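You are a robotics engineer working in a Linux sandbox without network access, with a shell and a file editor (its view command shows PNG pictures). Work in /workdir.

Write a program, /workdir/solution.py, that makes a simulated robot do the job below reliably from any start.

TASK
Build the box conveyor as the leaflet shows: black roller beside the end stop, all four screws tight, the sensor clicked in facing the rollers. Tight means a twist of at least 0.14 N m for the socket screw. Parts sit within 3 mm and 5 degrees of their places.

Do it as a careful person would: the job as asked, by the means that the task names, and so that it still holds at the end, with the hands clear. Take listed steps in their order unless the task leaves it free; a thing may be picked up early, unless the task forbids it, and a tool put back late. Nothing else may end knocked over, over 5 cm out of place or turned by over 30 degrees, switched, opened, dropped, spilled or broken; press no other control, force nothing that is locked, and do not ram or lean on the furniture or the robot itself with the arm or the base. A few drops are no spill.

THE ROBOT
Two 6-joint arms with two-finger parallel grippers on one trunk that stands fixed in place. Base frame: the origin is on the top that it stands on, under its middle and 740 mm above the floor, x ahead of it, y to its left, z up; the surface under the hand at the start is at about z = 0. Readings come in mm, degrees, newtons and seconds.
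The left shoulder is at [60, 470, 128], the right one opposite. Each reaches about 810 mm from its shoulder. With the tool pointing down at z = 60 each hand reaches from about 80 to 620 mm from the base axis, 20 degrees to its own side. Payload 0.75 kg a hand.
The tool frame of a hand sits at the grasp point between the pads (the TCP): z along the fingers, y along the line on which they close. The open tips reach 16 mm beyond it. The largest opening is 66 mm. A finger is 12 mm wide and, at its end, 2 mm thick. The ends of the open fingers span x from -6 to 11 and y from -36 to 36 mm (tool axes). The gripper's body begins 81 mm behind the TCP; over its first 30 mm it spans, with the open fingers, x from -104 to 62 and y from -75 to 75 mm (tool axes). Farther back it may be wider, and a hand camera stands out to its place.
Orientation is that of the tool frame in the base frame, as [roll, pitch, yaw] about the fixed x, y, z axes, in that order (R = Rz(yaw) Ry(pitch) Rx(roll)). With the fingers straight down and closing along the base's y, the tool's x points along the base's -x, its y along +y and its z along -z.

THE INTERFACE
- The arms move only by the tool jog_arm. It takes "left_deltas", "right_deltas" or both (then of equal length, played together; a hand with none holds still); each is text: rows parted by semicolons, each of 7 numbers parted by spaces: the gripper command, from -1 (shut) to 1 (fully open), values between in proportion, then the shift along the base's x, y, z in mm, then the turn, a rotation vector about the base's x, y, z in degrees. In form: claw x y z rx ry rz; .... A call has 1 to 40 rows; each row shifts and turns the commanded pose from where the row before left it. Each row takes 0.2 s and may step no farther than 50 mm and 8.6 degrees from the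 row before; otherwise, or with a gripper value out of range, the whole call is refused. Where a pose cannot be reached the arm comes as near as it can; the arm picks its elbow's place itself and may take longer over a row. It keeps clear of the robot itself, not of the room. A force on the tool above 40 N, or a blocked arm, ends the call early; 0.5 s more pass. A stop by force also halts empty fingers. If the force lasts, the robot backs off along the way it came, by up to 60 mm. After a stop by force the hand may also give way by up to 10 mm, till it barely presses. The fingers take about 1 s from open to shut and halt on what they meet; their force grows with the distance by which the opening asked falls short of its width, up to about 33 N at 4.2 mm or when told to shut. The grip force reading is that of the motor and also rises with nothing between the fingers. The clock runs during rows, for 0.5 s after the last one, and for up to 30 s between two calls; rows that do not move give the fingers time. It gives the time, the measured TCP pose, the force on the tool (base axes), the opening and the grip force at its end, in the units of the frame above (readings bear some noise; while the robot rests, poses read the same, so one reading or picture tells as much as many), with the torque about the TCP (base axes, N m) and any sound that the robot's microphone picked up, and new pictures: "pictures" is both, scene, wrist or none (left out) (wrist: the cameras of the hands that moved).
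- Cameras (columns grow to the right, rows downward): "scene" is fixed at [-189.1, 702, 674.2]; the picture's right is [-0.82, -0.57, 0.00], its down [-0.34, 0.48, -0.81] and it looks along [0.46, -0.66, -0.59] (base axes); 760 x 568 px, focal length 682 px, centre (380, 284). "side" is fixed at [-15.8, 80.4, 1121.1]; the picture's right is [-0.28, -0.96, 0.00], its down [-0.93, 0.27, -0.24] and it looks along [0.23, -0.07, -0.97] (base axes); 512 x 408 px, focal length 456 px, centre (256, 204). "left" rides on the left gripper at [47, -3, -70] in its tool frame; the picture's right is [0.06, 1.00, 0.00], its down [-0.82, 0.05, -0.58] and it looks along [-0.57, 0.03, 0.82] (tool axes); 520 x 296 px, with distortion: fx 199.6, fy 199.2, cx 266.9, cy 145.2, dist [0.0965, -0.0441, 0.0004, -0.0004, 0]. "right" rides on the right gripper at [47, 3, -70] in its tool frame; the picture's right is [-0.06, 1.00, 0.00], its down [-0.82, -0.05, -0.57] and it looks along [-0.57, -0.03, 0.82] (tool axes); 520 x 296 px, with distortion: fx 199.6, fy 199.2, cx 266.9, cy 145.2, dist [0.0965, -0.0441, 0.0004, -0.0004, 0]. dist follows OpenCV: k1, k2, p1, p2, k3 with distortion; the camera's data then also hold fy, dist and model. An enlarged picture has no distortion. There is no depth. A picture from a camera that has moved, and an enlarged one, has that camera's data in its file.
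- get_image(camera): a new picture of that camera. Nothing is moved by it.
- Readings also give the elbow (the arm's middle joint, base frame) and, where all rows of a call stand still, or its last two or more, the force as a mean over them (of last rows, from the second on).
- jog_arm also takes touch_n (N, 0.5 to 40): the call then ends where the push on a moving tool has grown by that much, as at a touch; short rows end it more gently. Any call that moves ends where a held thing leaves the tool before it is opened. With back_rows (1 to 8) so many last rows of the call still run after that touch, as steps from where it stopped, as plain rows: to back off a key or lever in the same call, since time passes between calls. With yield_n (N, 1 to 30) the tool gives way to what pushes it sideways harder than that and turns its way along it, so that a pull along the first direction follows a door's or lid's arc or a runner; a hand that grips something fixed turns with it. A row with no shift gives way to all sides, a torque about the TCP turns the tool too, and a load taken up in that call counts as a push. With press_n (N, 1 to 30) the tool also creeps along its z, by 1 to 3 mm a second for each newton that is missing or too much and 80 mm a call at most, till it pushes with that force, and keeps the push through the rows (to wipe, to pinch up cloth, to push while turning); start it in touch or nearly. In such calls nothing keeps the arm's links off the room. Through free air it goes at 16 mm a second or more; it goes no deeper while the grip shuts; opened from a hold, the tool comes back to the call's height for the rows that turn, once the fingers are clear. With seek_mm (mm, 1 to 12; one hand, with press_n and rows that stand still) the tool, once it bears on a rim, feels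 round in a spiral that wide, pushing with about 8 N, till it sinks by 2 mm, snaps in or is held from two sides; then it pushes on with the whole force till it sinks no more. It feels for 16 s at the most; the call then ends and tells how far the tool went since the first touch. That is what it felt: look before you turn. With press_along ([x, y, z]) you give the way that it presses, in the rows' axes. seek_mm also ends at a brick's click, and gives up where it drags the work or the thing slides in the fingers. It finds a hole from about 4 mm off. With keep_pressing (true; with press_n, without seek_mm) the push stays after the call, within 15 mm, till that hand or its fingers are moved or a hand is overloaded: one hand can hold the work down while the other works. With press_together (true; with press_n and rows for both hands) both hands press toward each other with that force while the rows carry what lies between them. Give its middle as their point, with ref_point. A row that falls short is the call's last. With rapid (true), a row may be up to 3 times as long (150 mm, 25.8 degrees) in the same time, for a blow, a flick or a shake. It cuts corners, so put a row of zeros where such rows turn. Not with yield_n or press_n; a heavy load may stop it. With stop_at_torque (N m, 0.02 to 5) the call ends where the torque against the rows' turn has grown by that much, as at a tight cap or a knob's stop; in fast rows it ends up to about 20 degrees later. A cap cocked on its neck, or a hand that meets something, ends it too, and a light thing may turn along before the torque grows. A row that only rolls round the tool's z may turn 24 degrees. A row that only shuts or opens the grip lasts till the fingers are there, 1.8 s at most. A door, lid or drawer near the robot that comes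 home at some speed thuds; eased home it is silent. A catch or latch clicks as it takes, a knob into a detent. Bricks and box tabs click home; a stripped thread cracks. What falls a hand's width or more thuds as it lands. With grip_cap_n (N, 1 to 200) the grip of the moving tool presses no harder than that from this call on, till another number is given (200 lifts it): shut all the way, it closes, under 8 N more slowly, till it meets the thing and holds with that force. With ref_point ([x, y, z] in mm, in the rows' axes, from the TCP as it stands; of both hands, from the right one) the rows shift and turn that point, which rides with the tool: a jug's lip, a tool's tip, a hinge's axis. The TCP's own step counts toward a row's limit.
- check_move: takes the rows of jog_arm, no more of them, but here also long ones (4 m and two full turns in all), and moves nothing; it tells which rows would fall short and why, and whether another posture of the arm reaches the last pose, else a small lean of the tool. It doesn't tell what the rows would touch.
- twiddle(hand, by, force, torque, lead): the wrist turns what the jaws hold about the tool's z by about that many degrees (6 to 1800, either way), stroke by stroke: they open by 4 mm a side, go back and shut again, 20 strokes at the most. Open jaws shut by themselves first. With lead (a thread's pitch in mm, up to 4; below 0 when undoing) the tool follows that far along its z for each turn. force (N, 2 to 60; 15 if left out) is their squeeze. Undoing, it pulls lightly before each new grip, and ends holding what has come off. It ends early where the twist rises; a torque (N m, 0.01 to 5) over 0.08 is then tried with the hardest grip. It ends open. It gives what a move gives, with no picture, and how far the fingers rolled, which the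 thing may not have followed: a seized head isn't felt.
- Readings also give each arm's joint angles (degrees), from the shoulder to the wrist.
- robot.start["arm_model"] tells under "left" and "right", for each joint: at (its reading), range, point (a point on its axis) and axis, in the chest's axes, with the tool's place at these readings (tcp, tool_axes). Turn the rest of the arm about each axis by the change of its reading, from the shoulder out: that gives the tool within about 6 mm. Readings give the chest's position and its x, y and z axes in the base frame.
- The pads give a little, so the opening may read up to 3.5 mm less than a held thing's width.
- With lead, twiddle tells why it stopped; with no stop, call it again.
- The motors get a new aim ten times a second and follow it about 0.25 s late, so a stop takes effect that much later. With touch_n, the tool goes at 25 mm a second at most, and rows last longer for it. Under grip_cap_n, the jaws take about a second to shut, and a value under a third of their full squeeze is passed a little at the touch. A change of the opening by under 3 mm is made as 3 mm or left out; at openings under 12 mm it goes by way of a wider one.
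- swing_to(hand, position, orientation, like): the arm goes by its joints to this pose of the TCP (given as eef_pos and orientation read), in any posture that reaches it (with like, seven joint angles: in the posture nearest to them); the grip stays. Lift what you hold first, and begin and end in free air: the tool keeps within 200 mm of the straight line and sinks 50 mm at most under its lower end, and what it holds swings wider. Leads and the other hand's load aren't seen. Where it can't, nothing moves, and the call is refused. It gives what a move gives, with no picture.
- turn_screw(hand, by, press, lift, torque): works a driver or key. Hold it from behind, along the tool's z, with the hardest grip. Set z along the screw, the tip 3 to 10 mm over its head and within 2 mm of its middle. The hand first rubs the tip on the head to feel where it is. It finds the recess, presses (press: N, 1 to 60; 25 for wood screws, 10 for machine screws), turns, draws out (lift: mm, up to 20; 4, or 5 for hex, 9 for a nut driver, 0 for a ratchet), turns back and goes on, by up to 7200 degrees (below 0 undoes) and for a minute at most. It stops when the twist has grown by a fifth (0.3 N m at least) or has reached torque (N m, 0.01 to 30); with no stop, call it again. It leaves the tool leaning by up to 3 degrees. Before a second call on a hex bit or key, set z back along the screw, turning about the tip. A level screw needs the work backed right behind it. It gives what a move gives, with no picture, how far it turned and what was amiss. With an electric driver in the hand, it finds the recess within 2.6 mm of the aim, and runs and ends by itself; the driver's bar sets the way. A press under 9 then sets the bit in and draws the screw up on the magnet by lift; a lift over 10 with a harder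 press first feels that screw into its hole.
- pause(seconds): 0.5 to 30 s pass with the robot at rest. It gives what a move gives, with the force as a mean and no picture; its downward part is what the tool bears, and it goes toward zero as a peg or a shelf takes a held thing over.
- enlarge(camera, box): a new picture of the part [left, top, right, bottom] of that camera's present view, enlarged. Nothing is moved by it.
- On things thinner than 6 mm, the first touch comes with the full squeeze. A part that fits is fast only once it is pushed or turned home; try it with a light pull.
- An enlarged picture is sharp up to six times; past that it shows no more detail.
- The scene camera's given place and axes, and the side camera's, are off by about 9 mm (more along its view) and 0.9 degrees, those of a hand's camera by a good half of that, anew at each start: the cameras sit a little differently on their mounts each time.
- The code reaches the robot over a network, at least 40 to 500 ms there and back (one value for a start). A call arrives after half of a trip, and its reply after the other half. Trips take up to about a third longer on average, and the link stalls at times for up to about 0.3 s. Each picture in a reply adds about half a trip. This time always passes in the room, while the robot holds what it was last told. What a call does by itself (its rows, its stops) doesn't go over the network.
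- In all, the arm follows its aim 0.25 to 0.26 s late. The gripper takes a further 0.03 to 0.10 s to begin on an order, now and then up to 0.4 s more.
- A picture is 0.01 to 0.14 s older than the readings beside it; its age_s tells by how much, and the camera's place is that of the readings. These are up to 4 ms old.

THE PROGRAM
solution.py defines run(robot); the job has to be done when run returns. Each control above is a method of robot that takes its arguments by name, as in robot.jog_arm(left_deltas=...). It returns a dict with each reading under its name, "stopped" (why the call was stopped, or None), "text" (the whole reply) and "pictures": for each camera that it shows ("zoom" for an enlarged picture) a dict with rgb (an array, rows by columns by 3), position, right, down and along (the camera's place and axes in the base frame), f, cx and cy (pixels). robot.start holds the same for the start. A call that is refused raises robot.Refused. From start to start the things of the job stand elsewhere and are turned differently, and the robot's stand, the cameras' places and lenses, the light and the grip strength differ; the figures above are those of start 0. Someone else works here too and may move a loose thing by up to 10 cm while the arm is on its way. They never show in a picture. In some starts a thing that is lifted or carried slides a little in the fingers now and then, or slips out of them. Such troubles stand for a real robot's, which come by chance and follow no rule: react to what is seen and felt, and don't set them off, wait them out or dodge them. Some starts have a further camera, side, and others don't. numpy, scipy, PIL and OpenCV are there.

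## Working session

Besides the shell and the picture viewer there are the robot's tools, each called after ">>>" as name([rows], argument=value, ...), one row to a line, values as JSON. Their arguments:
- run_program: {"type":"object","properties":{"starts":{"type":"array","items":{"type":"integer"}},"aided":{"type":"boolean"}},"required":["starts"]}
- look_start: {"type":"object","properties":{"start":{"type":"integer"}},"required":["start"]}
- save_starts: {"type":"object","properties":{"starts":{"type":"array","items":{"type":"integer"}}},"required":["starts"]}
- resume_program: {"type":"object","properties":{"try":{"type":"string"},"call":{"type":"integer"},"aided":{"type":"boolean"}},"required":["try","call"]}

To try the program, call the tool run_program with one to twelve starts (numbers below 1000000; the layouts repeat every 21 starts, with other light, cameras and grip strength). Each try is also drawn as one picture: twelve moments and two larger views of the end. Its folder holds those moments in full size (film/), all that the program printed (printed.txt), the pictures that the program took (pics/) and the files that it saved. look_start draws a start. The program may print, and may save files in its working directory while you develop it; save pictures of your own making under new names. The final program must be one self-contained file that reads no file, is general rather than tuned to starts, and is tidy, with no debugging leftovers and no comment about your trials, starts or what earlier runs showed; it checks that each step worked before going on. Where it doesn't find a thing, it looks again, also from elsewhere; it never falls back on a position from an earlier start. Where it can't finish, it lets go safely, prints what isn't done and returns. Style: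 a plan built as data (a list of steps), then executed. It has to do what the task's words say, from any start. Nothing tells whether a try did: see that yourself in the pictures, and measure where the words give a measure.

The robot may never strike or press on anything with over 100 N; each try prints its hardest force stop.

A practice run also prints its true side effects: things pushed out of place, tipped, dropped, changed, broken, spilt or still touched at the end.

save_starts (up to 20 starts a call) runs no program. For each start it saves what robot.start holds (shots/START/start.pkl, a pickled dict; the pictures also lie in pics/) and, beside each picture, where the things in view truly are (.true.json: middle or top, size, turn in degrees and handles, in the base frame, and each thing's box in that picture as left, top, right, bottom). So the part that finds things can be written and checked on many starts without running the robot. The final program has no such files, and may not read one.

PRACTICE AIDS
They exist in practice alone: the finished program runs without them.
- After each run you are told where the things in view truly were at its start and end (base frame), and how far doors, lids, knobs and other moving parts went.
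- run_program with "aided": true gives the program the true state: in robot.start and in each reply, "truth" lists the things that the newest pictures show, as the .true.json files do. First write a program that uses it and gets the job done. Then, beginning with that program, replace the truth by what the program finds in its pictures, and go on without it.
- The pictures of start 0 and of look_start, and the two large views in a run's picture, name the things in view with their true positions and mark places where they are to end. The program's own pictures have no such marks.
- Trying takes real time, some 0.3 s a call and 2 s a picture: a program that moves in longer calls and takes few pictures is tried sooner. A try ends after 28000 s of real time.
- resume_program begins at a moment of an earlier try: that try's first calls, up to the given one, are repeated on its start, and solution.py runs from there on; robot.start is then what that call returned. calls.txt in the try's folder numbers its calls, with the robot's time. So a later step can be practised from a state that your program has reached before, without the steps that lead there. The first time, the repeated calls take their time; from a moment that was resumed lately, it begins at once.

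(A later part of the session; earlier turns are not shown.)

```bash
cd /workdir && cat src/d_links.py src/e_belief.py src/f_parts.py
```

```text
# ---------------------------------------------------------------- the links of an arm

JOINT_AXES = np.array([Z, Y, Y, Z, Y, Z])
JOINT_RANGES = np.array([(-165, 165), (-60, 77), (36, 139), (-125, 125), (14, 120), (-168, 168)], float)


class Links:
    """Kinematics in these joints: swing, lean from upright, elbow bend, forearm roll, wrist bend, tool roll."""

    def __init__(self, model, chest):
        points = np.array(model["point"], float) + chest
        self.shoulder = points[1]
        self.upper, self.fore = np.linalg.norm(points[3] - points[1]), np.linalg.norm(points[5] - points[3])
        self.hand = np.linalg.norm(model["tcp"] + chest - points[5])

    def chain(self, q):
        """The pose of every joint (it turns about its axis in JOINT_AXES), and of the tool."""
        offsets = [self.shoulder, 0, self.upper * Z, self.fore * Z, 0, 0]
        T, frames = np.eye(4), []
        for offset, axis, angle in zip(offsets, JOINT_AXES, q):
            T = T @ pose(offset, rot(axis * angle))
            frames.append(T)
        return np.array(frames), T @ shift(z=self.hand)

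    def levers(self, frames, tool):
        """The axes of the joints, and the lever of a weight at the tool about each of them, in half metres."""
        axes = np.einsum("jab,jb->ja", frames[:, :3, :3], JOINT_AXES)
        return axes, (np.cross(tool[:3, 3] - frames[:, :3, 3], -Z) * axes).sum(1) / 500

    def elbows(self, q):
        return self.shoulder + self.upper * Rotation.from_euler("ZY", q[:, :2], degrees=True).apply(Z)

    def tools(self, q):
        """The tool's poses for many sets of joint angles."""
        forearm = Rotation.from_euler("ZY", np.c_[q[:, 0], q[:, 1] + q[:, 2]], degrees=True)
        T = np.tile(np.eye(4), (len(q), 1, 1))
        T[:, :3, :3] = (forearm * Rotation.from_euler("ZYZ", q[:, 3:], degrees=True)).as_matrix()
        T[:, :3, 3] = self.elbows(q) + self.fore * forearm.apply(Z) + self.hand * T[:, :3, 2]
        return T

    def joints(self, T):
        """Joint angles for one tool pose or many; the elbow is straight where a pose is too far."""
        x, y, z = np.moveaxis(T[..., :3, 3] - self.hand * T[..., :3, 2] - self.shoulder, -1, 0)
        swing, span = np.arctan2(y, x), np.sqrt(x * x + y * y + z * z)
        bend = np.arccos(np.clip((span ** 2 - self.upper ** 2 - self.fore ** 2) / (2 * self.upper * self.fore), -1, 1))
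        lean = np.arctan2(np.hypot(x, y), z) - np.arctan2(self.fore * np.sin(bend), self.upper + self.fore * np.cos(bend))
        c, s, cp, sp = np.cos(swing), np.sin(swing), np.cos(lean + bend), np.sin(lean + bend)
        forearm = np.stack([np.stack(row, -1) for row in ((c * cp, s * cp, -sp), (-s, c, 0 * c), (c * sp, s * sp, cp))], -2)
        W = forearm @ T[..., :3, :3]
        wrist = [np.arctan2(W[..., 1, 2], W[..., 0, 2]), np.arccos(np.clip(W[..., 2, 2], -1, 1)), np.arctan2(W[..., 2, 1], -W[..., 2, 0])]
        return np.degrees(np.stack([swing, lean, bend] + wrist, -1))

    def drawn_in(self, T, share):
        """The pose at the same height, within reach, and by that share nearer to an easy distance from the shoulder."""
        wrist = T[:3, 3] - self.hand * T[:3, 2] - self.shoulder
        out = np.hypot(*wrist[:2])
        wanted = min(out + share * (330 - out), np.sqrt(max(575 ** 2 - wrist[2] ** 2, 200 ** 2)))
        return shift(*wrist[:2] * (wanted / out - 1)) @ T


def hand_balls(gap):
    """Balls (centre and radius, tool axes) that stand for the gripper; on the fingers they are mere points."""
    balls = [(x, 0, z, r) for x, z, r in ((50, -78, 12), (50, -96, 17), (28, -94, 18), (-45, -108, 27), (-75, -110, 28),
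                                          (-100, -114, 30), (0, -135, 42), (0, -175, 41), (0, -215, 40))]
    balls += [(-8, y, -96, 25) for y in (-42, -21, 0, 21, 42)]
    for side in (1, -1):
        balls += [(x, side * (gap / 2 + y), z, 0) for x in (-27, -13, 1, 15, 29) for y in (3.5, 25) for z in (-46, -62, -78)]
        balls += [(-5, side * (gap / 2 + 26), -95, 19)]
        for up in (0, 2.5, 5, 8, 12, 16, 21, 26, 32, 39, 47):
            balls += [(x, side * (gap / 2 + y), 16 - up, 0) for x in np.linspace(-3.2 - 0.285 * up, 8 + 0.225 * up, 3)
                      for y in (0.065 * up, 2 + 0.36 * up)]
    return np.array(balls, float)
# ---------------------------------------------------------------- what the readings miss


class Belief:
    """One Kalman filter for the errors of both arms and for the poses of all things."""

    def __init__(self):
        self.members, self.cover = [], np.zeros((0, 0))

    def slots(self, member):
        first = sum(m.size for m in self.members[:self.members.index(member)])
        return slice(first, first + member.size)

    def add(self, member, cover):
        self.drop(member)
        self.members.append(member)
        self.cover = block_diag(self.cover, cover)

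    def drop(self, member):
        if member in self.members:
            self.cover = np.delete(np.delete(self.cover, self.slots(member), 0), self.slots(member), 1)
            self.members.remove(member)

    def fade(self, member, keep, noise):
        at = self.slots(member)
        self.cover[at] *= keep[:, None]
        self.cover[:, at] *= keep
        self.cover[at, at] += noise

    def learn(self, H, information, pull):
        """Takes in a measurement of H times the errors, given in information form."""
        soften = np.linalg.inv(4 * np.eye(6) + information @ spread(0.08, 0.08, 0.08, 0.03, 0.03, 0.03))
        information, pull, across = soften @ information, soften @ pull, self.cover @ H.T
        gain = across @ np.linalg.inv(np.eye(6) + information @ H @ across)
        for member in self.members:
            member.adjust(gain[self.slots(member)] @ pull)
        self.cover -= gain @ information @ across.T
        self.cover = (self.cover + self.cover.T) / 2


class Calibration:
    """The errors of one arm: a step at each joint, sag, and a part that holds only near the present pose."""

    NEARBY = np.array([0.4, 0.4, 0.4, 0.12, 0.12, 0.12])
    size = 46

    def __init__(self, links, belief):
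        self.links, self.belief = links, belief
        sigmas = [np.r_[1.5, 1.5, 1.5, 0.5 + 1.8 * axis] for axis in JOINT_AXES]
        belief.add(self, spread(*np.ravel(sigmas), 1, 1, 1, 1, *self.NEARBY))
        self.x, self.last = np.zeros(self.size), np.eye(4)

    def adjust(self, step):
        self.x += step

    def model(self, reading):
        """The true pose of the tool, and how it depends on the errors (in the tool's axes)."""
        frames, tool = self.links.chain(self.links.joints(reading))
        levers = self.links.levers(frames, tool)[1]
        sag = np.r_[0, self.x[36:40] * levers[1:5], 0]
        T, before, bent = np.eye(4), np.eye(4), []
        for j, frame in enumerate(frames):
            T = T @ inv(before) @ frame @ turn(*JOINT_AXES[j] * sag[j]) @ twist(self.x[6 * j:6 * j + 6])
            before = frame
            bent.append(T)
        T = T @ inv(before) @ reading @ twist(self.x[40:])
        steps = [adjoint(inv(T) @ frame) for frame in bent]
        return T, np.hstack(steps + [steps[j][:, 3:] @ JOINT_AXES[j][:, None] * levers[j] for j in range(1, 5)] + [np.eye(6)])

    def true(self, reading):
        return self.model(reading)[0]

    def reading_for(self, goal):
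        reading = goal
        for _ in range(5):
            reading = reading @ inv(self.true(reading)) @ goal
        return reading

    def offsets(self):
        """About how much each joint's true angle exceeds its reading."""
        return (self.x[:36].reshape(6, 6)[:, 3:] * JOINT_AXES).sum(1)

    def travel(self, reading):
        """Forgets the part that holds only near by, as far as the tool has moved on."""
        way = gap_to(self.last, reading)
        keep = np.exp(-np.linalg.norm(way[:3]) / 200 - np.linalg.norm(way[3:]) / 50)
        self.x[40:] *= keep
        self.belief.fade(self, np.r_[np.ones(40), np.full(6, keep)], spread(*np.zeros(40), *self.NEARBY) * (1 - keep ** 2))
        self.last = reading
# ---------------------------------------------------------------- the kit
# The frame's x runs towards the end stop, its y towards the sensor socket; its origin lies between the four screws.

WALL_TOP, END_WALL_TOP, SOCKET_TOP, FLOOR = 50.0, 39.8, 55.8, 5.8
SLOTS = np.arange(-150.0, 151.0, 50.0)
RAIL_LINE, SCREW_AT, PIN_AT = 68.9, 125.0, 75.0
SOCKET, END_WALL = (25.0, 98.0), 190.1
LENS, ALONG_X = np.array([0, -13.4, 10]), turn(y=90)


def frame_wall(shape, side):
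    """One of the two long walls: notches for the axles, pins and screw holes for a rail."""
    inner, back, outer = side * np.array([53.9, 61.85, 82.05])
    first, last, top, low, bevel = -177.8, 199.9, WALL_TOP, WALL_TOP - 14, WALL_TOP - 2
    shape.box((first, last), (inner, outer), (0, low), weight=0).box((first, last), (back, outer), (0, top), weight=0)
    shape.edge((first, outer, top), (last, outer, top), Z, side * Y)
    shape.edge((first, outer, 0), (last, outer, 0), -Z, side * Y, weight=0.2)
    shape.edge((first, inner, FLOOR), (180.2, inner, FLOOR), Z, -side * Y, weight=0.2)
    shape.edge((first, inner, FLOOR), (first, inner, top), -X, -side * Y, weight=0.5)
    for x, normal in ((first, -X), (last, X)):
        shape.edge((x, outer, top), (x, inner, top), Z, normal)
        shape.edge((x, outer, 0), (x, outer, top), normal, side * Y, weight=0.5)
    for a, b in zip(np.r_[first, SLOTS + 6.2], np.r_[SLOTS - 6.2, last]):
        shape.box((a, b), (inner, back), (0, top), weight=0)
        shape.box((max(a - 1.8, first), min(b + 1.8, last)), (inner, back), (0, bevel), weight=0)
        shape.edge((a, inner, top), (b, inner, top), Z, -side * Y)
    for x in SLOTS:
        for k in (1, -1):
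            slope = unit((-k, 0, 1))
            shape.edge((x + k * 6.2, inner, top), (x + k * 6.2, back, top), Z, slope)
            shape.edge((x + k * 4.4, inner, bevel), (x + k * 4.4, back, bevel), slope, -k * X)
            shape.edge((x + k * 4.4, inner, bevel), (x + k * 4.4, inner, low), -side * Y, -k * X)
        shape.edge((x - 4.4, inner, low), (x + 4.4, inner, low), Z, -side * Y)
        shape.edge((x - 6.2, back, top), (x + 6.2, back, top), Z, -side * Y)
    for k in (1, -1):
        shape.ring((k * SCREW_AT, side * RAIL_LINE, top), 4.2).ring((k * SCREW_AT, side * 30, 7.5), 4, weight=0.5)
        shape.cylinder(2.85, top, top + 8.3, 12, T=shift(k * PIN_AT, side * RAIL_LINE), creases=False)


def frame_shape():
    shape = Shape(0.05)
    for side in (1, -1):
        frame_wall(shape, side)
        shape.cylinder(3.75, END_WALL_TOP, END_WALL_TOP + 17, 12, T=shift(END_WALL, side * 30), creases=False)
        x = END_WALL + side * 9.85
        shape.edge((x, -53.9, END_WALL_TOP), (x, 53.9, END_WALL_TOP), Z, side * X)
    shape.box((180.25, 199.9), (-53.9, 53.9), (0, END_WALL_TOP), weight=0).box((-177.8, 199.9), (-54, 54), (0, FLOOR), weight=0)
    shape.edge((-177.8, -53.9, FLOOR), (-177.8, 53.9, FLOOR), Z, -X, weight=0.5)
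    shape.box((-18, 18), (-15.9, 15.9), (WALL_TOP - 14, SOCKET_TOP), T=shift(*SOCKET))
    mouth = np.c_[np.add(rectangle((-12.4, 12.4), (-10.9, 10.9)), SOCKET), np.full(4, SOCKET_TOP)]
    for a, b in zip(mouth, np.roll(mouth, -1, 0)):
        shape.edge(a, b, Z, Z)
    return shape


def frame_kind(seated=()):
    """The frame with the parts of these steps on it."""
    bulk = Shape().box((-178, 200), (54, 82), (0, WALL_TOP)).box((-178, 200), (-54, -82), (0, WALL_TOP))
    bulk.box((180, 200), (-54, 54), (0, END_WALL_TOP)).box((-178, 200), (-54, 54), (0, FLOOR))
    bulk.box((-18, 18), (-16, 16), (WALL_TOP - 14, SOCKET_TOP), T=shift(*SOCKET))
    for k, side in product((1, -1), (1, -1)):
        bulk.box((-3, 3), (-3, 3), (0, WALL_TOP + 8.5), T=shift(k * PIN_AT, side * RAIL_LINE))
    bulk.box((-4, 4), (-34, 34), (0, END_WALL_TOP + 17), T=shift(END_WALL))
    shape = frame_shape()
    for step in seated:
        bulk.join(step.kind.bulk, step.seat)
        if step.kind.length > 60:
            shape.join(step.kind.shape, step.seat, step.kind not in ROLLERS)
    return Kind("frame", shape, "plain", [], (40, 40, 0.2, 0.05, 0.05, 10), bulk=bulk)


def finger_shape(gap):
    shape = Shape()
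    for side in (1, -1):
        base, root, tip = (side * (gap / 2 + np.array(ys)) for ys in ((3.5, 25), (3.4, 18.6), (0.35, 2.0)))
        shape.prism(rectangle((-16, 18.1), root), -31, 16, upper=rectangle((-2.6, 7.5), tip), creases=False)
        shape.prism(rectangle((-27, 29), base), -48, -31, upper=rectangle((-18, 20), root), weight=0)
        shape.box((-27, 29), base, (-80, -48), weight=0)
    return shape


def roller_shape(fuzz):
    shape = Shape(fuzz).cylinder(13.9, -51.6, 51.6, T=ALONG_X, creases=False)
    return shape.cylinder(3.8, 51, 61, 12, T=ALONG_X, weight=2).cylinder(3.8, -61, -51, 12, T=ALONG_X, weight=2)


def bar_shape(length, width, height, holes):
    shape = Shape().box((-length / 2, length / 2), (-width / 2, width / 2), (-height / 2, height / 2), 2.5)
    for (x, radius), k, face in product(holes, (1, -1), (Z, -Z)):
        shape.ring(k * x * X + face * height / 2, radius, face, 2.5)
    return shape


def sensor_shape():
    shape = Shape().box((-11.9, 11.9), (-9.85, 9.85), (-19.8, 19.8), 1.5).cylinder(6.7, 9.85, 12.7, 16, T=shift(z=10) @ turn(x=90), creases=False, weight=2)
    return shape.ring(LENS, 4.3, -Y)


def rest_shape(length):
    shape, ends = Shape(), (-length / 2, length / 2)
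    return shape.box(ends, (-68, 68), (0, 6)).box(ends, (54, 64.4), (6, 27), weight=0.5).box(ends, (-54, -64.4), (6, 27), weight=0.5)


class Kind:
    """A kind of thing: its shape, its colour, the poses in which it may lie and how far these may be off."""

    def __init__(self, name, shape, layer, rests, sway, count=1, bulk=None, symmetry=180):
        self.name, self.shape, self.layer, self.rests, self.count = name, shape, layer, rests, count
        self.bulk, self.cover, self.symmetry = bulk or shape, spread(*sway), symmetry
        corners = np.vstack([c for _, c in self.bulk.solids])
        low, high = corners.min(0), corners.max(0)
        self.length, along = (high - low).max(), np.eye(3)[(high - low).argmax()]
        self.radius = np.sort(high - low)[1] / 2
        self.spine = (low + high) / 2 + np.outer(np.linspace(-1, 1, 3 + int(self.length / 20)), along) * (self.length / 2 - 0.6 * self.radius)
        self.holds, self.turns, self.skews = [], [np.eye(4)], []

    def lowest(self, T):
        return min(corners[:, 2].min() for _, corners in self.shape.placed(T))

    def flat(self, T):
        """The nearest pose in which it lies flat on the table."""
        options = []
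        for rest, turned in product(self.rests, self.turns):
            axis = np.cross((T @ turned)[:3, :3] @ rest[2, :3], Z)
            if (T @ turned)[2, :3] @ rest[2, :3] > 0:
                options.append((np.linalg.norm(axis), pose(T[:3, 3], rot(axis / RAD) @ T[:3, :3])))
        level = min(options, key=lambda option: option[0], default=(0, T))[1]
        return raised(level, -self.lowest(level))

    def lookalikes(self, T):
        """The poses that have about the same footprint as this one."""
        if self.name == "sensor":
            flips = [T @ turn(y=over) @ turn(z=roll) for over in (0, 180) for roll in (0, 90, 180, 270)]
            return [T] + [self.flat(each) if abs(self.lowest(T)) < 5 else each for each in flips[1:]]
        angles = {"screw holder": (0, 180), "roller rest": (0, 90), "screw": (0, 180)}.get(self.name, (0,))
        slips = (0, 10, -10) if self.length > 130 else (0,)
        return [pose(T[:3, 3], rot(angle * Z) @ T[:3, :3]) @ shift(slip) for angle in angles for slip in slips]


FLAT = (6, 6, 1.5, 0.4, 0.4, 3)
LEAFLET = Kind("leaflet", Shape().box((-206, 206), (0, 2), (0, 300), T=turn(x=-28)), "plain", [], (25, 15, 2, 0.5, 0.5, 4),
               bulk=Shape().prism([(0, 0), (170, 0), (170, 270), (143, 270)], -208, 208, T=pose(axes=np.c_[Y, Z, X])))
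HOLDER = Kind("screw holder", Shape().box((-98, 98), (-34, 34), (0, 6)).box((-98, 53), (-18, 18), (6, 16), weight=0.5)
              .box((53, 98), (-18, 18), (6, 42), weight=0.5).cylinder(3, 42, 60, 8, T=shift(77.5), weight=0)
              .cylinder(14.3, 60, 126, 12, T=shift(77.5), creases=False, weight=0.5), "wood", [np.eye(4)], FLAT, symmetry=360)
ROLLER_RESTS = tuple(Kind("roller rest", rest_shape(length), "wood", [np.eye(4)], FLAT) for length in (188, 140))
RAIL_REST = Kind("rail rest", Shape().box((-92, 92), (-8.5, 8.5), (0, 4)).box((92, 108), (-46, 46), (0, 12))
                 .box((-108, -92), (-46, 46), (0, 12)), "wood", [np.eye(4)], FLAT)
STEEL_ROLLER = Kind("steel roller", roller_shape(1.0), "grey", [shift(z=19)], (4, 4, 2, 0.01, 3, 4), 6)
BLACK_ROLLER = Kind("black roller", roller_shape(0.25), "black", [shift(z=19)], (4, 4, 3, 0.01, 3, 4))
RAIL = Kind("rail", bar_shape(340, 26, 14, ((PIN_AT, 3.2), (SCREW_AT, 4.5))), "blue", [shift(z=14)], (8, 6, 6, 6, 2, 3), 2)
END_STOP = Kind("end stop", bar_shape(100, 20, 32, ((30, 4.2),)), "yellow", [shift(z=16)], (6, 6, 3, 3, 3, 6))
SENSOR = Kind("sensor", sensor_shape(), "orange", [shift(z=12.5) @ turn(x=82), shift(z=20), shift(z=10) @ turn(x=-90),
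                                                   shift(z=12) @ turn(y=90), shift(z=12) @ turn(y=-90), shift(z=20) @ turn(x=180)],
              (4, 4, 4, 4, 6, 5), bulk=Shape().box((-12, 12), (-13, 13), (-20, 20)))
SCREW = Kind("screw", Shape(0.07).cylinder(6.45, 6, 13.85, 16, creases=False).cylinder(3.7, -12.9, 6, 12, creases=False).ring(13.85 * Z, 3.4),
             "speck", [shift(z=5.5) @ turn(x=81), shift(z=18)], (4, 3, 3, 8, 12, 0.01), 4, symmetry=360)
LARGE = (RAIL, STEEL_ROLLER, BLACK_ROLLER, END_STOP, SENSOR, HOLDER, RAIL_REST, *ROLLER_RESTS)
ROLLERS = (STEEL_ROLLER, BLACK_ROLLER)
PARTS = (STEEL_ROLLER, BLACK_ROLLER, RAIL, SCREW, END_STOP, SENSOR)


def fitting(kind, above, entry, play, *ends):
    """How a part goes in: the heights over its seat where it is clear of the frame and where it enters,
    how far it may seem off when it is home, and the regions to look at."""
    kind.above, kind.entry, kind.play = above, entry, play
    kind.ends = [np.array(list(product(*ranges)), float) for ranges in ends]


for roller in ROLLERS:
    fitting(roller, 24, 13.8, 5.0, ((42, 70), (-16, 16), (8, 30)), ((-42, -70), (-16, 16), (8, 30)))
fitting(RAIL, 8.5, 8.3, 3.0, ((60, 135), (-16, 16), (-7, 20)), ((-60, -135), (-16, 16), (-7, 20)))
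fitting(SCREW, 14, 14, 3.5, ((-12, 12), (-12, 12), (0, 40)))
fitting(END_STOP, 17, 17, 3.0, ((20, 55), (-14, 14), (-16, 30)), ((-20, -55), (-14, 14), (-16, 30)))
fitting(SENSOR, 9, 8.8, 3.3, ((-18, 18), (-16, 16), (-5, 36)))
```

```bash
cd /workdir && cat src/g_eye.py src/h_arm.py
```

```text
# ---------------------------------------------------------------- a hand's camera


class Eye:
    """Turns a hand camera's pictures into views whose poses are corrected for the errors of arm and mount."""

    def __init__(self, calibration, mount):
        self.calibration = calibration
        self.nominal = self.mount = mount
        self.gains = np.ones(3)

    def tune(self, pictures, gap):
        """Finds the colour cast, and the camera's true place from where the open fingers appear."""
        self.gains = white_balance(pictures)
        views = [View(p, self.nominal, self.gains) for p in pictures]
        A = adjoint(self.nominal)
        cover = A @ spread(4, 4, 4, 0.35, 0.35, 0.35) @ A.T
        wide = [v for v in views if v.f < 300]
        for view in wide:
            view.blind[200:] = True
        starts = [self.nominal @ shift(x, y) @ inv(self.nominal) for x, y in ((0, 0), (6, 0), (-6, 0), (0, 6), (0, -6))]
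        fits = [Fit(finger_shape(gap), wide, T, 2 * cover, layer="dark", widths=(12, 6, 3, 1.5)) for T in starts]
        fit = Fit(finger_shape(gap), views, np.eye(4), cover, layer="dark", widths=(3, 2, 1.2), start=max(fits, key=lambda f: f.support).T)
        self.mount = inv(fit.T) @ self.nominal
        return fit.share

    def view(self, picture, gap):
        view = View(picture, self.mount, self.gains)
        view.blind = view.silhouette(finger_shape(gap).placed(np.eye(4)), 1.5 + view.f / 150)
        view.eye, view.reading = self, camera_pose(picture) @ inv(self.nominal)
        return self.correct(view)

    def correct(self, view):
        view.tool = self.calibration.true(view.reading)
        view.T = view.tool @ self.mount
        return view


class Chart:
    """A colour layer of several views, laid out on a level plane; what the solids hide counts as not seen."""

    def __init__(self, views, layer, z, cell, solids=(), box=(20, 680, -720, 720)):
        xs, ys = np.arange(box[0], box[1], cell), np.arange(box[2], box[3], cell)
        self.cell = cell
        self.points = np.stack(np.meshgrid(xs, ys, [z], indexing="ij"), -1)[:, :, 0].astype(float)
        above = [(None, np.maximum(corners, (-np.inf, -np.inf, z))) for _, corners in solids if corners[:, 2].max() > z]
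        total, weights = np.zeros(self.points.shape[:2]), np.zeros(self.points.shape[:2])
        for view in views:
            pixels, rays = view.project(self.points), self.points - view.T[:3, 3]
            weight = view.shows(pixels, 1, view.silhouette(above, 2)) * (rays @ view.T[:3, 2] > 20) * (9e4 / (rays ** 2).sum(-1)) ** 2
            total += weight * view.sample(layer, pixels)
            weights += weight
        self.seen = weights > 0.03
        self.values = total / np.maximum(weights, 1e-9) * self.seen

    def largest_patch(self):
        count, labels, stats, _ = cv2.connectedComponentsWithStats(cv2.erode((self.values > 0.5).astype(np.uint8), disc(1)))
        if count < 2:
            raise Trouble("the table or the leaflet is not in sight")
        return self.points[labels == 1 + stats[1:, cv2.CC_STAT_AREA].argmax()]

    def cells(self, points):
        return np.round((np.asarray(points)[..., 1::-1] - self.points[0, 0, 1::-1]) / self.cell).astype(np.int32)

    def confine(self, outline, solids):
        """Clears the colour outside an outline and under the solids."""
        mask = cv2.fillConvexPoly(np.zeros(self.seen.shape, np.uint8), self.cells(outline), 1)
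        for _, corners in solids:
            cv2.fillConvexPoly(mask, cv2.convexHull(self.cells(corners)), 0)
        mask = cv2.erode(mask, disc(8 / self.cell)) > 0
        self.values, self.seen = self.values * mask, self.seen | ~mask
        return self

    def footprint(self, solids, reach):
        size = 2 * reach + 1
        mask = np.zeros((5 * size,) * 2, np.float32)
        for _, corners in solids:
            cv2.fillConvexPoly(mask, cv2.convexHull(np.round(5 * (corners[:, 1::-1] * 0.95 / self.cell + reach) + 2).astype(np.int32)), 1)
        return cv2.resize(mask, (size, size), interpolation=cv2.INTER_AREA)

    def matches(self, kind, rest, least, most):
        """Poses at which the footprint of a kind is most filled with the colour, and most free of it around."""
        border, reach = disc(max(8, kind.length / 20) / self.cell), int((0.7 * kind.length + 12) / self.cell)
        signed = ((2 * self.values - 1) * self.seen).astype(np.float32)
        best, yaws = np.full(signed.shape, -1.0), np.zeros(signed.shape)
        for yaw in np.arange(0, kind.symmetry, np.clip(900 / kind.length, 3, 15)):
            inside = self.footprint(kind.bulk.placed(turn(z=yaw) @ rest), reach)
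            around = cv2.dilate(inside, border) - cv2.dilate(inside, disc(1))
            score = cv2.filter2D(signed, -1, 0.6 * inside / inside.sum() - 0.4 * around / around.sum(), borderType=cv2.BORDER_CONSTANT)
            yaws[score > best] = yaw
            best = np.maximum(best, score)
        found = []
        while len(found) < most and best.max() > least:
            at = np.unravel_index(best.argmax(), best.shape)
            found.append((best[at], shift(*self.points[at][:2]) @ turn(z=yaws[at]) @ rest))
            for point in apply(found[-1][1], kind.spine):
                best[np.linalg.norm(self.points[..., :2] - point[:2], axis=-1) < max(1.3 * kind.radius, 16)] = -1
        return found
# ---------------------------------------------------------------- moving an arm

NO_MOVE = np.array([0.03, 0.04, 0.06, 0.1, 0.1, 0.12])
WIDEST = 66.0
STIFFNESS = np.array([2.7, 2.7, 2.7, 0.4, 0.4, 0.4])  # N m per degree


class Trouble(Exception):
    """A move or a check went wrong; the step is to be tried anew."""


class Drive:
    """Keeps track of the commanded pose, and learns by how much a command must lead each joint against friction and sag."""

    FRICTION, UNDER_LOAD, SAG = (0.16, 0.35, 0.3, 0.15, 0.27, 0.2), (0, 0.87, 0.3, 0, 0, 0), (0, -1.45, -0.6, 0, -0.8, 0)
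    NEARBY, LOST = 0.17, spread(5, 5, 8, 1.0, 1.0, 0.6)

    def __init__(self, links, q):
        self.links, self.x = links, np.r_[self.FRICTION, self.UNDER_LOAD, self.SAG, np.zeros(6)]
        self.cover = spread(*np.repeat((0.06, 0.08, 0.2, self.NEARBY, 0), 6))
        self.restart(q)

    def restart(self, q):
        """The robot has set the commanded pose by itself, somewhere near these joint angles."""
        self.aim = self.links.chain(q + self.lead(q, np.zeros(6)))[1]
        self.cover[24:] = self.cover[:, 24:] = 0
        self.cover[24:, 24:] = self.LOST

    def terms(self, q, signs):
        levers = self.links.levers(*self.links.chain(q))[1]
        return np.hstack([np.diag(signs), np.diag(signs * np.abs(levers)), np.diag(levers), np.eye(6)])

    def lead(self, q, signs):
        return self.terms(q, signs) @ self.x

    def travel(self, degrees):
        keep = np.r_[np.ones(18), np.full(6, 0.93 * np.exp(-degrees / 40)), np.ones(6)]
        self.x *= keep[:24]
        self.cover = self.cover * np.outer(keep, keep) + np.diag(1 - keep ** 2) * self.NEARBY ** 2

    def learn(self, q, signs):
        """Takes in where the joints have come to rest after moving freely in these directions."""
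        frames, tool = self.links.chain(q)
        axes = self.links.levers(frames, tool)[0]
        J = np.vstack([np.cross(axes, tool[:3, 3] - frames[:, :3, 3]).T * RAD, tool[:3, :3].T @ axes.T])
        H = np.c_[self.terms(q, signs), -np.linalg.pinv(J, 1e-3)][signs != 0]
        miss = (self.links.joints(self.aim) - q - self.lead(q, signs))[signs != 0]
        self.cover[24:, 24:] += self.LOST * (np.abs(miss[:3]).max() > 1.0)
        gain = self.cover @ H.T @ np.linalg.inv(H @ self.cover @ H.T + np.diag(0.08 ** 2 + (miss / 4) ** 2))
        step, self.cover = gain @ miss, self.cover - gain @ H @ self.cover
        self.x, self.aim = self.x + step[:24], shift(*step[24:27]) @ self.aim @ turn(*step[27:])


class Arm:
    """One arm. Goals are true poses of the tool."""

    def __init__(self, robot, side, belief, sounds):
        self.robot, self.side, self.sign, self.sounds = robot, side, 1 if side == "left" else -1, sounds
        self.links = Links(robot.start["arm_model"][side], np.array(robot.start["chest position"]))
        self.calibration = Calibration(self.links, belief)
        self.take(robot.start)
        self.eye = Eye(self.calibration, inv(self.reading) @ camera_pose(robot.start["pictures"][side]))
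        self.drive, self.opening = Drive(self.links, self.q), WIDEST
        self.part = self.hold = self.taken = self.origin = self.spot = None
        self.misses = 0

    def take(self, reply):
        axes = Rotation.from_euler("xyz", reply[self.side + "_orientation"], degrees=True).as_matrix()
        self.reading = pose(reply[self.side + "_eef_pos"], axes)
        self.q, self.gap = self.links.joints(self.reading), reply[self.side + "_finger_gap"]
        return reply

    def listen(self, reply):
        self.sounds += re.findall("[a-z]+", str(reply.get("heard", "")))
        return reply

    @property
    def tool(self):
        return self.calibration.true(self.reading)

    def joints_for(self, goal):
        return self.links.joints(self.calibration.reading_for(goal))

    def picture(self, box=(0, 0, 520, 296)):
        return self.listen(self.robot.enlarge(camera=self.side, box=[int(v) for v in box]))["pictures"]["zoom"]

    def jog(self, steps):
        claw = 2 * self.opening / WIDEST - 1
        rows = ";".join(" ".join(f"{v:.4f}" for v in (claw, *step)) for step in steps)
        return self.take(self.listen(self.robot.jog_arm(**{self.side + "_deltas": rows}, pictures="none")))

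    def play(self, steps, aim):
        reply, self.drive.aim = self.jog(steps), aim
        if reply["stopped"] or "out of reach" in reply["text"]:
            self.drive.restart(self.q)
            raise Trouble(f"the {self.side} arm was stopped: {reply['stopped'] or 'out of reach'}")
        return reply

    def command(self, path, pace):
        """Plays commanded joint angles, cut into rows of at most pace mm."""
        rows = [self.links.joints(self.drive.aim)]
        for q in path:
            way = gap_to(*self.links.tools(np.array([rows[-1], q])))
            turning = max(np.linalg.norm(way[3:]), np.abs(q - rows[-1]).max())
            rows += list(np.linspace(rows[-1], q, 1 + int(np.ceil(max(np.linalg.norm(way[:3]) / pace, turning / 6.5, 1))))[1:])
        poses = [self.drive.aim]
        for T in self.links.tools(np.array(rows[1:])):
            way = gap_to(poses[-1], T)
            count = int(max(np.linalg.norm(way[:3]) / 48, np.linalg.norm(way[3:]) / 8.3)) + 1
            poses += [moved(poses[-1], way * k / count) for k in range(1, count + 1)]
        for first in range(0, len(poses) - 1, 40):
            reply = self.play([gap_to(a, b) for a, b in zip(poses[first:], poses[first + 1:first + 41])], poses[:first + 41][-1])
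        return reply

    def follow(self, joints, pace=28.0, free=True):
        """Moves the joints through waypoints; a tool that is not free pushes by what it falls short."""
        drive, before, path = self.drive, self.q, []
        drive.travel(np.abs(joints[-1] - before).max())
        lead = self.links.joints(drive.aim) - before
        for q in joints:
            signs = np.sign(q - before) * (np.abs(q - before) > NO_MOVE)
            q = np.where(signs != 0, q, before)
            low, high = drive.lead(q, -np.ones(6)), drive.lead(q, np.ones(6))
            new = np.where(signs > 0, high, np.where(signs < 0, low, np.clip(lead, low, high)))
            if np.abs(new - lead).max() > 0.5:
                path.append(before + lead + 0.8 * (new - lead))
            path.append(q + new)
            before, lead = q, new
        reply = self.command(path, pace)
        if free and signs.any():
            drive.learn(self.q, signs)
        return reply

    def slide(self, goal, pace=14.0, free=True):
        """Moves the tool in a straight line."""
        start = self.tool
        way = gap_to(start, goal)
        count = int(np.linalg.norm(way[:3]) / pace) + 1
        return self.follow([self.joints_for(moved(start, way * k / count)) for k in range(1, count + 1)], free=free)

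    def settle(self, goal, tolerance=0.6, tries=5):
        """Corrects the tool's pose till it is near enough, and tells how far off it stays."""
        for left in range(tries, -1, -1):
            miss = gap_to(self.tool, goal)
            off = max(np.linalg.norm(miss[:3]), np.linalg.norm(miss[3:]))
            if off < tolerance or not left:
                return off
            self.slide(goal)

    def relax(self):
        """Takes the command back to where the joints push neither way."""
        self.command([self.q + self.drive.lead(self.q, np.zeros(6))], 28.0)

    def push(self, q, force):
        """Leads each joint from these angles by just so much that the blocked tool pushes straight down, with about that force."""
        torques = self.links.levers(*self.links.chain(q))[1] * force / 2
        self.command([q + self.drive.lead(q, np.sign(torques) * (np.abs(torques) > 0.1)) + torques / STIFFNESS], 4.0)

    def roll(self, degrees):
        """Turns the tool about its own axis, and tells the twist that it then exerts."""
        count = int(abs(degrees) / 20) + 1
        reply = self.play([np.r_[0, 0, 0, self.drive.aim[:3, 2] * degrees / count]] * count, self.drive.aim @ turn(z=degrees))
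        return -self.reading[:3, 2] @ reply[self.side + "_wrist_torque"]

    def open(self, opening):
        self.opening = float(np.clip(opening, 0, WIDEST))
        self.jog(np.zeros((1, 6)))

    def load(self):
        """The pose of the part in the hand."""
        return self.tool @ inv(self.hold.T)
```

```bash
cd /workdir && cat src/i_world.py
```

```text
# ---------------------------------------------------------------- the things on the table

SEATED_COVER = spread(0.7, 0.7, 0.7, 0.5, 0.5, 0.5)
FLOORS = (0, 16, 55)  # the table, the top of the holder, and the top of the frame


def sighted(view, points, blockers):
    """Which of the points a view shows."""
    ahead = (points - view.T[:3, 3]) @ view.T[:3, 2] > 20
    return ahead & view.shows(view.project(points), 1) & ~hidden(view.T[:3, 3], points, blockers)


def refine(kind, views, guess, cover, blockers, start=None):
    """Fits a kind of thing by all its edges, from a start or else from the guess and from where its colour is."""
    distance, sway = np.linalg.norm(guess[:3, 3] - views[0].T[:3, 3]), np.sqrt(cover[0, 0])
    blur = min(np.sqrt(np.trace(cover[:3, :3])) + np.sqrt(np.trace(cover[3:, 3:])) * RAD * kind.length / 3, kind.radius) / distance

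    def rough(layer, f):
        return Fit(kind.shape, views, guess, cover, blockers, layer, [w for w in (20, 12, 7, 4, 2.5) if w < 1.5 * blur * f]).T

    def best(starts):
        fits = [Fit(kind.shape, views, guess, cover, blockers, "plain", (2.5, 1.5, 1.0), T) for T in starts]
        return max(fits, key=lambda f: f.score - 0.5 * f.surprise)

    starts, sharpest = [guess if start is None else start], max(view.f for view in views)
    if start is None and blur * views[0].f > 2:
        starts.append(rough(kind.layer, views[0].f))
    if start is None and sharpest > 1.2 * views[0].f and kind.length < 60:
        starts += [rough("plain", sharpest), rough("dark" if kind is SCREW else kind.layer, sharpest)]
    fit = best(starts)
    if kind in (RAIL, *ROLLERS):
        fit = best([fit.T @ shift(x) for x in (0, 4, -4, 8, -8, 12, -12) if abs(x) < 3 * sway])
    fit.fill = 1.0
    if kind.layer not in ("plain", "wood"):
        points, covers = apply(fit.T, kind.spine), blockers + kind.shape.placed(fit.T)[1:] * (kind is SENSOR)
        values = np.hstack([v.sample(kind.layer, v.project(points)[None])[0][sighted(v, points, covers)] for v in views])
        fit.fill = values.mean() if len(values) else 0.0
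    coloured = fit.fill > 0.4 or (kind is SCREW and fit.share > 0.76 and fit.count > 50)
    fit.good = fit.share > (0.47 if kind in ROLLERS else 0.6) and fit.support > 12 and coloured
    return fit


def likeliest(kind, views, T, blockers):
    """The best fit among the lookalikes of a pose; that pose is preferred a little, and so is one in which the thing lies flat."""
    fits = [refine(kind, views, guess, kind.cover, blockers) for guess in kind.lookalikes(T)]
    slants = [np.linalg.norm(gap_to(f.T, kind.flat(f.T))[3:]) * (kind is SENSOR and kind.lowest(f.T) < 6) for f in fits]
    return fits[np.argmax([f.score + f.count * (0.03 * (f is fits[0]) - 0.1 * ramp(slant, 3, 10)) for f, slant in zip(fits, slants)])]


def tumbled(kind, views, T, blockers):
    """The best pose for a small thing that may have turned any way at about this place."""
    cover = spread(6, 6, 6, 15, 15, 15)
    starts = [pose(T[:3, 3], axes) for axes in Rotation.random(100, 0).as_matrix()]
    rough = sorted((Fit(kind.shape, views[:1], start, cover, blockers, kind.layer, (7, 4, 2.5)) for start in starts), key=lambda f: -f.score)
    return max((refine(kind, views, f.T, cover, blockers) for f in rough[:10]), key=lambda f: f.score).T


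def faces(T, eye):
    """Whether a sensor at this pose turns its lens towards the eye."""
    return unit(apply(inv(T), eye) - LENS)[1] < -0.3


def shows_lens(view, T):
    """Whether a view shows something other than the orange housing where the lens of a sensor at this pose belongs."""
    points = apply(T, LENS + 3 * np.array([X, -X, Z, -Z]))
    return faces(T, view.T[:3, 3]) and sighted(view, points, []).all() and view.sample("orange", view.project(points)[None]).mean() < 0.3


def cradled(rest, place, T):
    """The pose in the notches of a rest at that place for a roller near T, or None if it does not lie there."""
    there = inv(place) @ T
    if abs(there[0, 3]) < rest.length / 2 - 8 and abs(there[1, 3]) < 20 and abs(there[1, 0]) > 0.98:
        return shift(*apply(place, there[0, 3] * X)[:2], 22) @ turn(z=heading(T[:3, 0]))
    return None


class Thing:
    size = 6

    def __init__(self, kind, T):
        self.kind, self.T, self.sighted, self.misses = kind, T, T, 0

    def adjust(self, step):
        self.T = self.T @ twist(step)

    def solids(self):
        return self.kind.bulk.placed(self.T)


class World:
    """Where the frame and the things are; every sighting also improves the calibration of the arm."""

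    def __init__(self, belief, arms):
        self.belief, self.things, self.seated, self.refuted = belief, [], [], []
        self.frame = self.top = self.bare = None
        posts = Shape().cylinder(56, 0, 45, 12).cylinder(42, 0, 110, 12).cylinder(24, 0, 1000, 12)
        for arm in arms:
            base = shift(*arm.links.shoulder[:2])
            posts.cylinder(112, 0, 16, 12, T=base).cylinder(80, 0, 62, 12, T=base).cylinder(58, 0, 170, 12, T=base)
        self.room = posts.solids

    def solids(self, but=()):
        return self.room + [s for thing in self.things if thing not in but for s in thing.solids()]

    def blockers(self, but=()):
        """The solids that may hide something."""
        return self.room + [s for thing in self.things if thing not in but for s in thing.kind.shape.placed(thing.T)]

    def add(self, kind, T):
        self.things.append(Thing(kind, T))
        self.put(self.things[-1], T)
        return self.things[-1]

    def put(self, thing, T):
        """Starts anew on a thing's pose; its height follows from what bears it, where that is plain."""
        kind, cover = thing.kind, thing.kind.cover
        if kind in ROLLERS:
            T = T @ turn(x=-np.degrees(np.arctan2(T[2, 1], T[2, 2])))
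        if kind in PARTS:
            borne = self.borne(thing, T)
            if borne is None:
                T = raised(T, max(-kind.lowest(T), 0))
            else:
                T, axes = borne, adjoint(pose(axes=borne[:3, :3].T))
                cover = axes @ spread(5, 5, 0.5, 0.7, 0.7, 6) @ axes.T
        thing.T = T
        self.belief.add(thing, cover)

    def borne(self, thing, T):
        """The pose near T of a part that lies flat on the table, or of a roller in the notches of its rest."""
        kind, flat = thing.kind, thing.kind.flat(T)
        points = apply(flat, kind.spine)
        for rest in self.of(*ROLLER_RESTS) if kind in ROLLERS else ():
            if cradled(rest.kind, rest.T, T) is not None:
                return cradled(rest.kind, rest.T, T)
        under = np.vstack([points * (1, 1, 0) + z * Z for z in (2, 5)])
        near = np.abs(points - apply(T, kind.spine)).max() < (11 if kind in ROLLERS else 5.5)
        return flat if near and clearances(under[None], 0.0, self.solids([thing])).min() > 2 else None

    def remove(self, thing):
        self.belief.drop(thing)
        self.things.remove(thing)

    def observe(self, views, thing, start=None, blockers=()):
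        """Fits a thing in views that were taken at one pose; a good fit is taken in."""
        view, calibration = views[0], views[0].eye.calibration
        calibration.travel(view.reading)
        for each in views:
            each.eye.correct(each)
        H = np.zeros((6, len(self.belief.cover)))
        H[:, self.belief.slots(thing)] = np.eye(6)
        H[:, self.belief.slots(calibration)] = -adjoint(inv(thing.T) @ view.tool) @ calibration.model(view.reading)[1]
        cover = 2 * H @ self.belief.cover @ H.T
        fit = refine(thing.kind, views, thing.T, cover, self.blockers([thing]) + list(blockers), start)
        if fit.good:
            self.belief.learn(H, fit.information, (fit.information + np.linalg.inv(cover)) @ untwist(inv(thing.T) @ fit.T))
            for each in views:
                each.eye.correct(each)
        return fit

    def find_frame(self, views):
        """Finds the frame in the first views of a hand that is not yet calibrated."""
        outline = Kind("outline", Shape().box((-178, 200), (-82, 82), (0, 1)), "grey", [], np.ones(6))
        T = Chart(views, "grey", WALL_TOP, 4, box=(60, 560, -450, 450)).matches(outline, np.eye(4), -1, 1)[0][1]
        sway, chance = np.array([18, 10, 10, 2.5, 2.5, 2]), np.random.default_rng(0)
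        starts = [T @ turn(z=180 * k) @ twist(chance.normal(size=6) * sway * (k > 1)) for k in range(24)]
        frame = frame_kind()
        fits = [Fit(frame.shape, views, start, spread(*1.5 * sway), widths=(12, 7, 4, 2.5)) for start in starts]
        T = max(fits, key=lambda f: f.support - 0.6 * f.count).T
        fit = Fit(frame.shape, views[:1], T, spread(9, 9, 9, 2, 2, 2), widths=(7, 4, 2.5, 1.5))
        if fit.share < 0.65 or fit.support < 80:
            return False
        self.frame = self.frame or self.add(frame, shift(*T[:2, 3]) @ turn(z=heading(T[:3, 0])))
        return self.observe(views[:1], self.frame, fit.T).good

    def find_room(self, views):
        """Finds the table top, the wall along its right edge, and the leaflet: the largest pale patch behind the frame."""
        self.bare = Chart(views, "table", 0, 4)
        top = self.bare.largest_patch()
        self.top = cv2.convexHull(top[top[:, 0] < 610, :2].astype(np.float32))[:, 0]
        edge = max(top[np.abs(top[:, 0] - x) < 60, 1].min() for x in (320, 440)) - 5
        self.room += Shape().box((-400, 900), (edge - 100, edge), (0, 1000)).solids
        x = self.frame.T[0, 3]
        patch = Chart(views, "grey", 0, 4, self.solids(), (x + 100, x + 360, -350, 350)).largest_patch()
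        foot = patch[patch[:, 0] < patch[:, 0].min() + 60]
        T = shift(foot[:, 0].min() + 5, (foot[:, 1].min() + foot[:, 1].max()) / 2) @ turn(z=-90)
        self.room += LEAFLET.bulk.placed(Fit(LEAFLET.shape, views, T, LEAFLET.cover, self.solids(), widths=(12, 7, 4, 2)).T)

    def of(self, *kinds):
        return [thing for thing in self.things if thing.kind in kinds]

    def missing(self, kind):
        return kind.count - len(self.of(kind)) - sum(step.kind is kind for step in self.seated)

    def leads(self, views, kind, floors):
        """Where the colours suggest a thing of this kind, lying at one of these heights."""
        for floor, rest in [(floor, rest) for floor in floors for rest in kind.rests[:1 if floor else 2]]:
            level, rest = floor + 0.7 * kind.bulk.placed(rest)[0][1][:, 2].max() + 1, raised(rest, floor)
            if kind in ROLLER_RESTS:
                chart = Chart(views, kind.layer, level + 6, 4, self.room + self.frame.solids())
                chart.values = closed(chart.values, 5)
                chart.confine(self.top, [s for thing in self.things if thing.kind.layer == "wood" for s in thing.solids()])
            else:
                chart = Chart(views, kind.layer, level, 2 if kind.length < 60 else 4, self.solids())
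            yield from chart.confine(self.top, self.room).matches(kind, rest, 0.2, self.missing(kind) + (12 if kind is SCREW else 3))

    def can_rest(self, kind, T, but=()):
        """Whether a thing can be at this pose: not in the table, not in the air, and a screw on its tip only in its holder."""
        if kind is SCREW and T[2, 2] > 0.7:
            return T[2, 3] < 30 and all((np.abs(apply(inv(holder.T), T[:3, 3])[:2]) < (98, 12)).all() for holder in self.of(HOLDER))
        borne = kind.lowest(T) < 18 or clearances(apply(T, kind.spine)[None], kind.radius, self.solids(but)).min() < 5
        return kind.lowest(T) > -8 and borne

    def search(self, views, kind, least=0.66, floors=FLOORS[:1]):
        """Adds the things of a kind that the views show and that are not known yet."""
        fits, solids = [], self.solids()
        for match, T in self.leads(views, kind, floors) if self.missing(kind) else ():
            near = sorted(views, key=lambda v: np.linalg.norm(v.T[:3, 3] - T[:3, 3]))
            near = [v for v in near if sighted(v, apply(raised(T, 30 * (kind.layer == "wood")), kind.spine), solids).mean() > 0.2][:5]
            for guess in kind.lookalikes(T) if near else ():
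                fit = refine(kind, near, guess, kind.cover, solids)
                refuted = sum(np.linalg.norm(place - fit.T[:3, 3]) < 12 for place in self.refuted)
                if fit.good and self.can_rest(kind, fit.T) and fit.share > min(least + 0.05 * max(refuted - 1, 0), 0.8) - 0.4 * max(match - 0.5, 0):
                    load = sum(kind in ROLLER_RESTS and cradled(kind, fit.T, roller.T) is not None for roller in self.of(*ROLLERS))
                    fits.append(((fit.share - 0.45) ** 2 * fit.fill * (match + 0.3) * (1 + 2 * load), fit.T))
        for _, T in sorted(fits, key=lambda f: -f[0]):
            others = [s for thing in self.things if kind.layer != "wood" or thing.kind.layer == "wood" for s in thing.solids()]
            taken = (clearances(apply(T, kind.spine)[:, None], 0.0, others).min(1, initial=20) < -1).mean() > 0.6
            if self.missing(kind) and not taken:
                self.add(kind, T)

    def find_all(self, views):
        """Finds the large things, improves the calibration on them, and then finds all things anew."""
        for kind in LARGE:
            self.search(views, kind)
        for view in views:
            self.tie(view)
        for thing in self.of(*LARGE):
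            self.remove(thing)
        for kind in LARGE + LARGE + (SCREW,):
            self.search([view.eye.correct(view) for view in views], kind)
        for thing in self.of(*PARTS):
            self.put(thing, thing.sighted)

    def tie(self, view):
        """Observes every large thing with clear edges that a view shows well."""
        for thing in self.things:
            points = apply(raised(thing.T, 10), thing.kind.spine)
            if np.linalg.norm(thing.T[:3, 3] - view.T[:3, 3]) < 400 and thing.kind not in (SCREW, STEEL_ROLLER):
                if sighted(view, points, [] if thing is self.frame else self.solids([thing])).mean() > 0.3:
                    self.observe([view], thing)

    def confirm(self, views, thing):
        """Fits a loose thing anew, allowing for a small move and for a mistaken turn; tells whether it is still there."""
        kind, level, blockers = thing.kind, adjoint(pose(axes=thing.T[:3, :3].T)), self.blockers([thing])
        self.belief.fade(thing, np.ones(6), level @ spread(2, 2, 0.2, 0.2, 0.2, 2) @ level.T)
        best = likeliest(kind, views, thing.T, blockers)
        if (best.share < 0.7 or not best.good) and kind.length < 110:
            other = likeliest(kind, views, tumbled(kind, views, thing.T, blockers), blockers)
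            if other.good and other.share > max(best.share * best.good + 0.04, 0.72) and self.can_rest(kind, other.T, [thing]):
                best = other
        if best.good and np.abs(gap_to(thing.T, best.T)).max() > 8:
            self.put(thing, best.T)
        return best.good and self.observe(views, thing, best.T).good

    def is_home(self, views, thing, seat):
        """Whether a part fits the pictures in its seat at least as well as when it is caught on the way in."""
        kind, T, blockers = thing.kind, self.frame.T @ seat, self.blockers([thing])
        homes = [refine(kind, views, raised(T, -depth), SEATED_COVER, blockers) for depth in ((0, 2.5, 5) if kind is SCREW else (0,))]
        home, caught = max(homes, key=lambda f: f.score), [raised(T, kind.entry)]
        if kind.length > 60:
            caught += [raised(T, kind.entry / 2) @ turn(y=k * kind.entry / kind.length / RAD) for k in (1, -1)]
        rivals = [refine(kind, views, start, 2 * SEATED_COVER, blockers, start).score for start in caught]
        note('   home', '%.2f %d %.1f' % (home.share, home.count, home.fill), fmt(untwist(inv(T) @ home.T)), 'score %.0f' % home.score, fmt(rivals, 0))
        return home.good and home.score > max(rivals) - 0.02 * home.count and (kind is not SENSOR or shows_lens(views[-1], home.T))

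    def build_in(self, thing, step):
        """From now on a part counts as a piece of the frame."""
        self.remove(thing)
        self.seated.append(step)
        self.frame.kind = frame_kind(self.seated)

    def take_out(self, step):
        """A part that was seated counts as a loose thing again."""
        self.seated.remove(step)
        self.frame.kind = frame_kind(self.seated)
        self.add(step.kind, self.frame.T @ step.seat)
```

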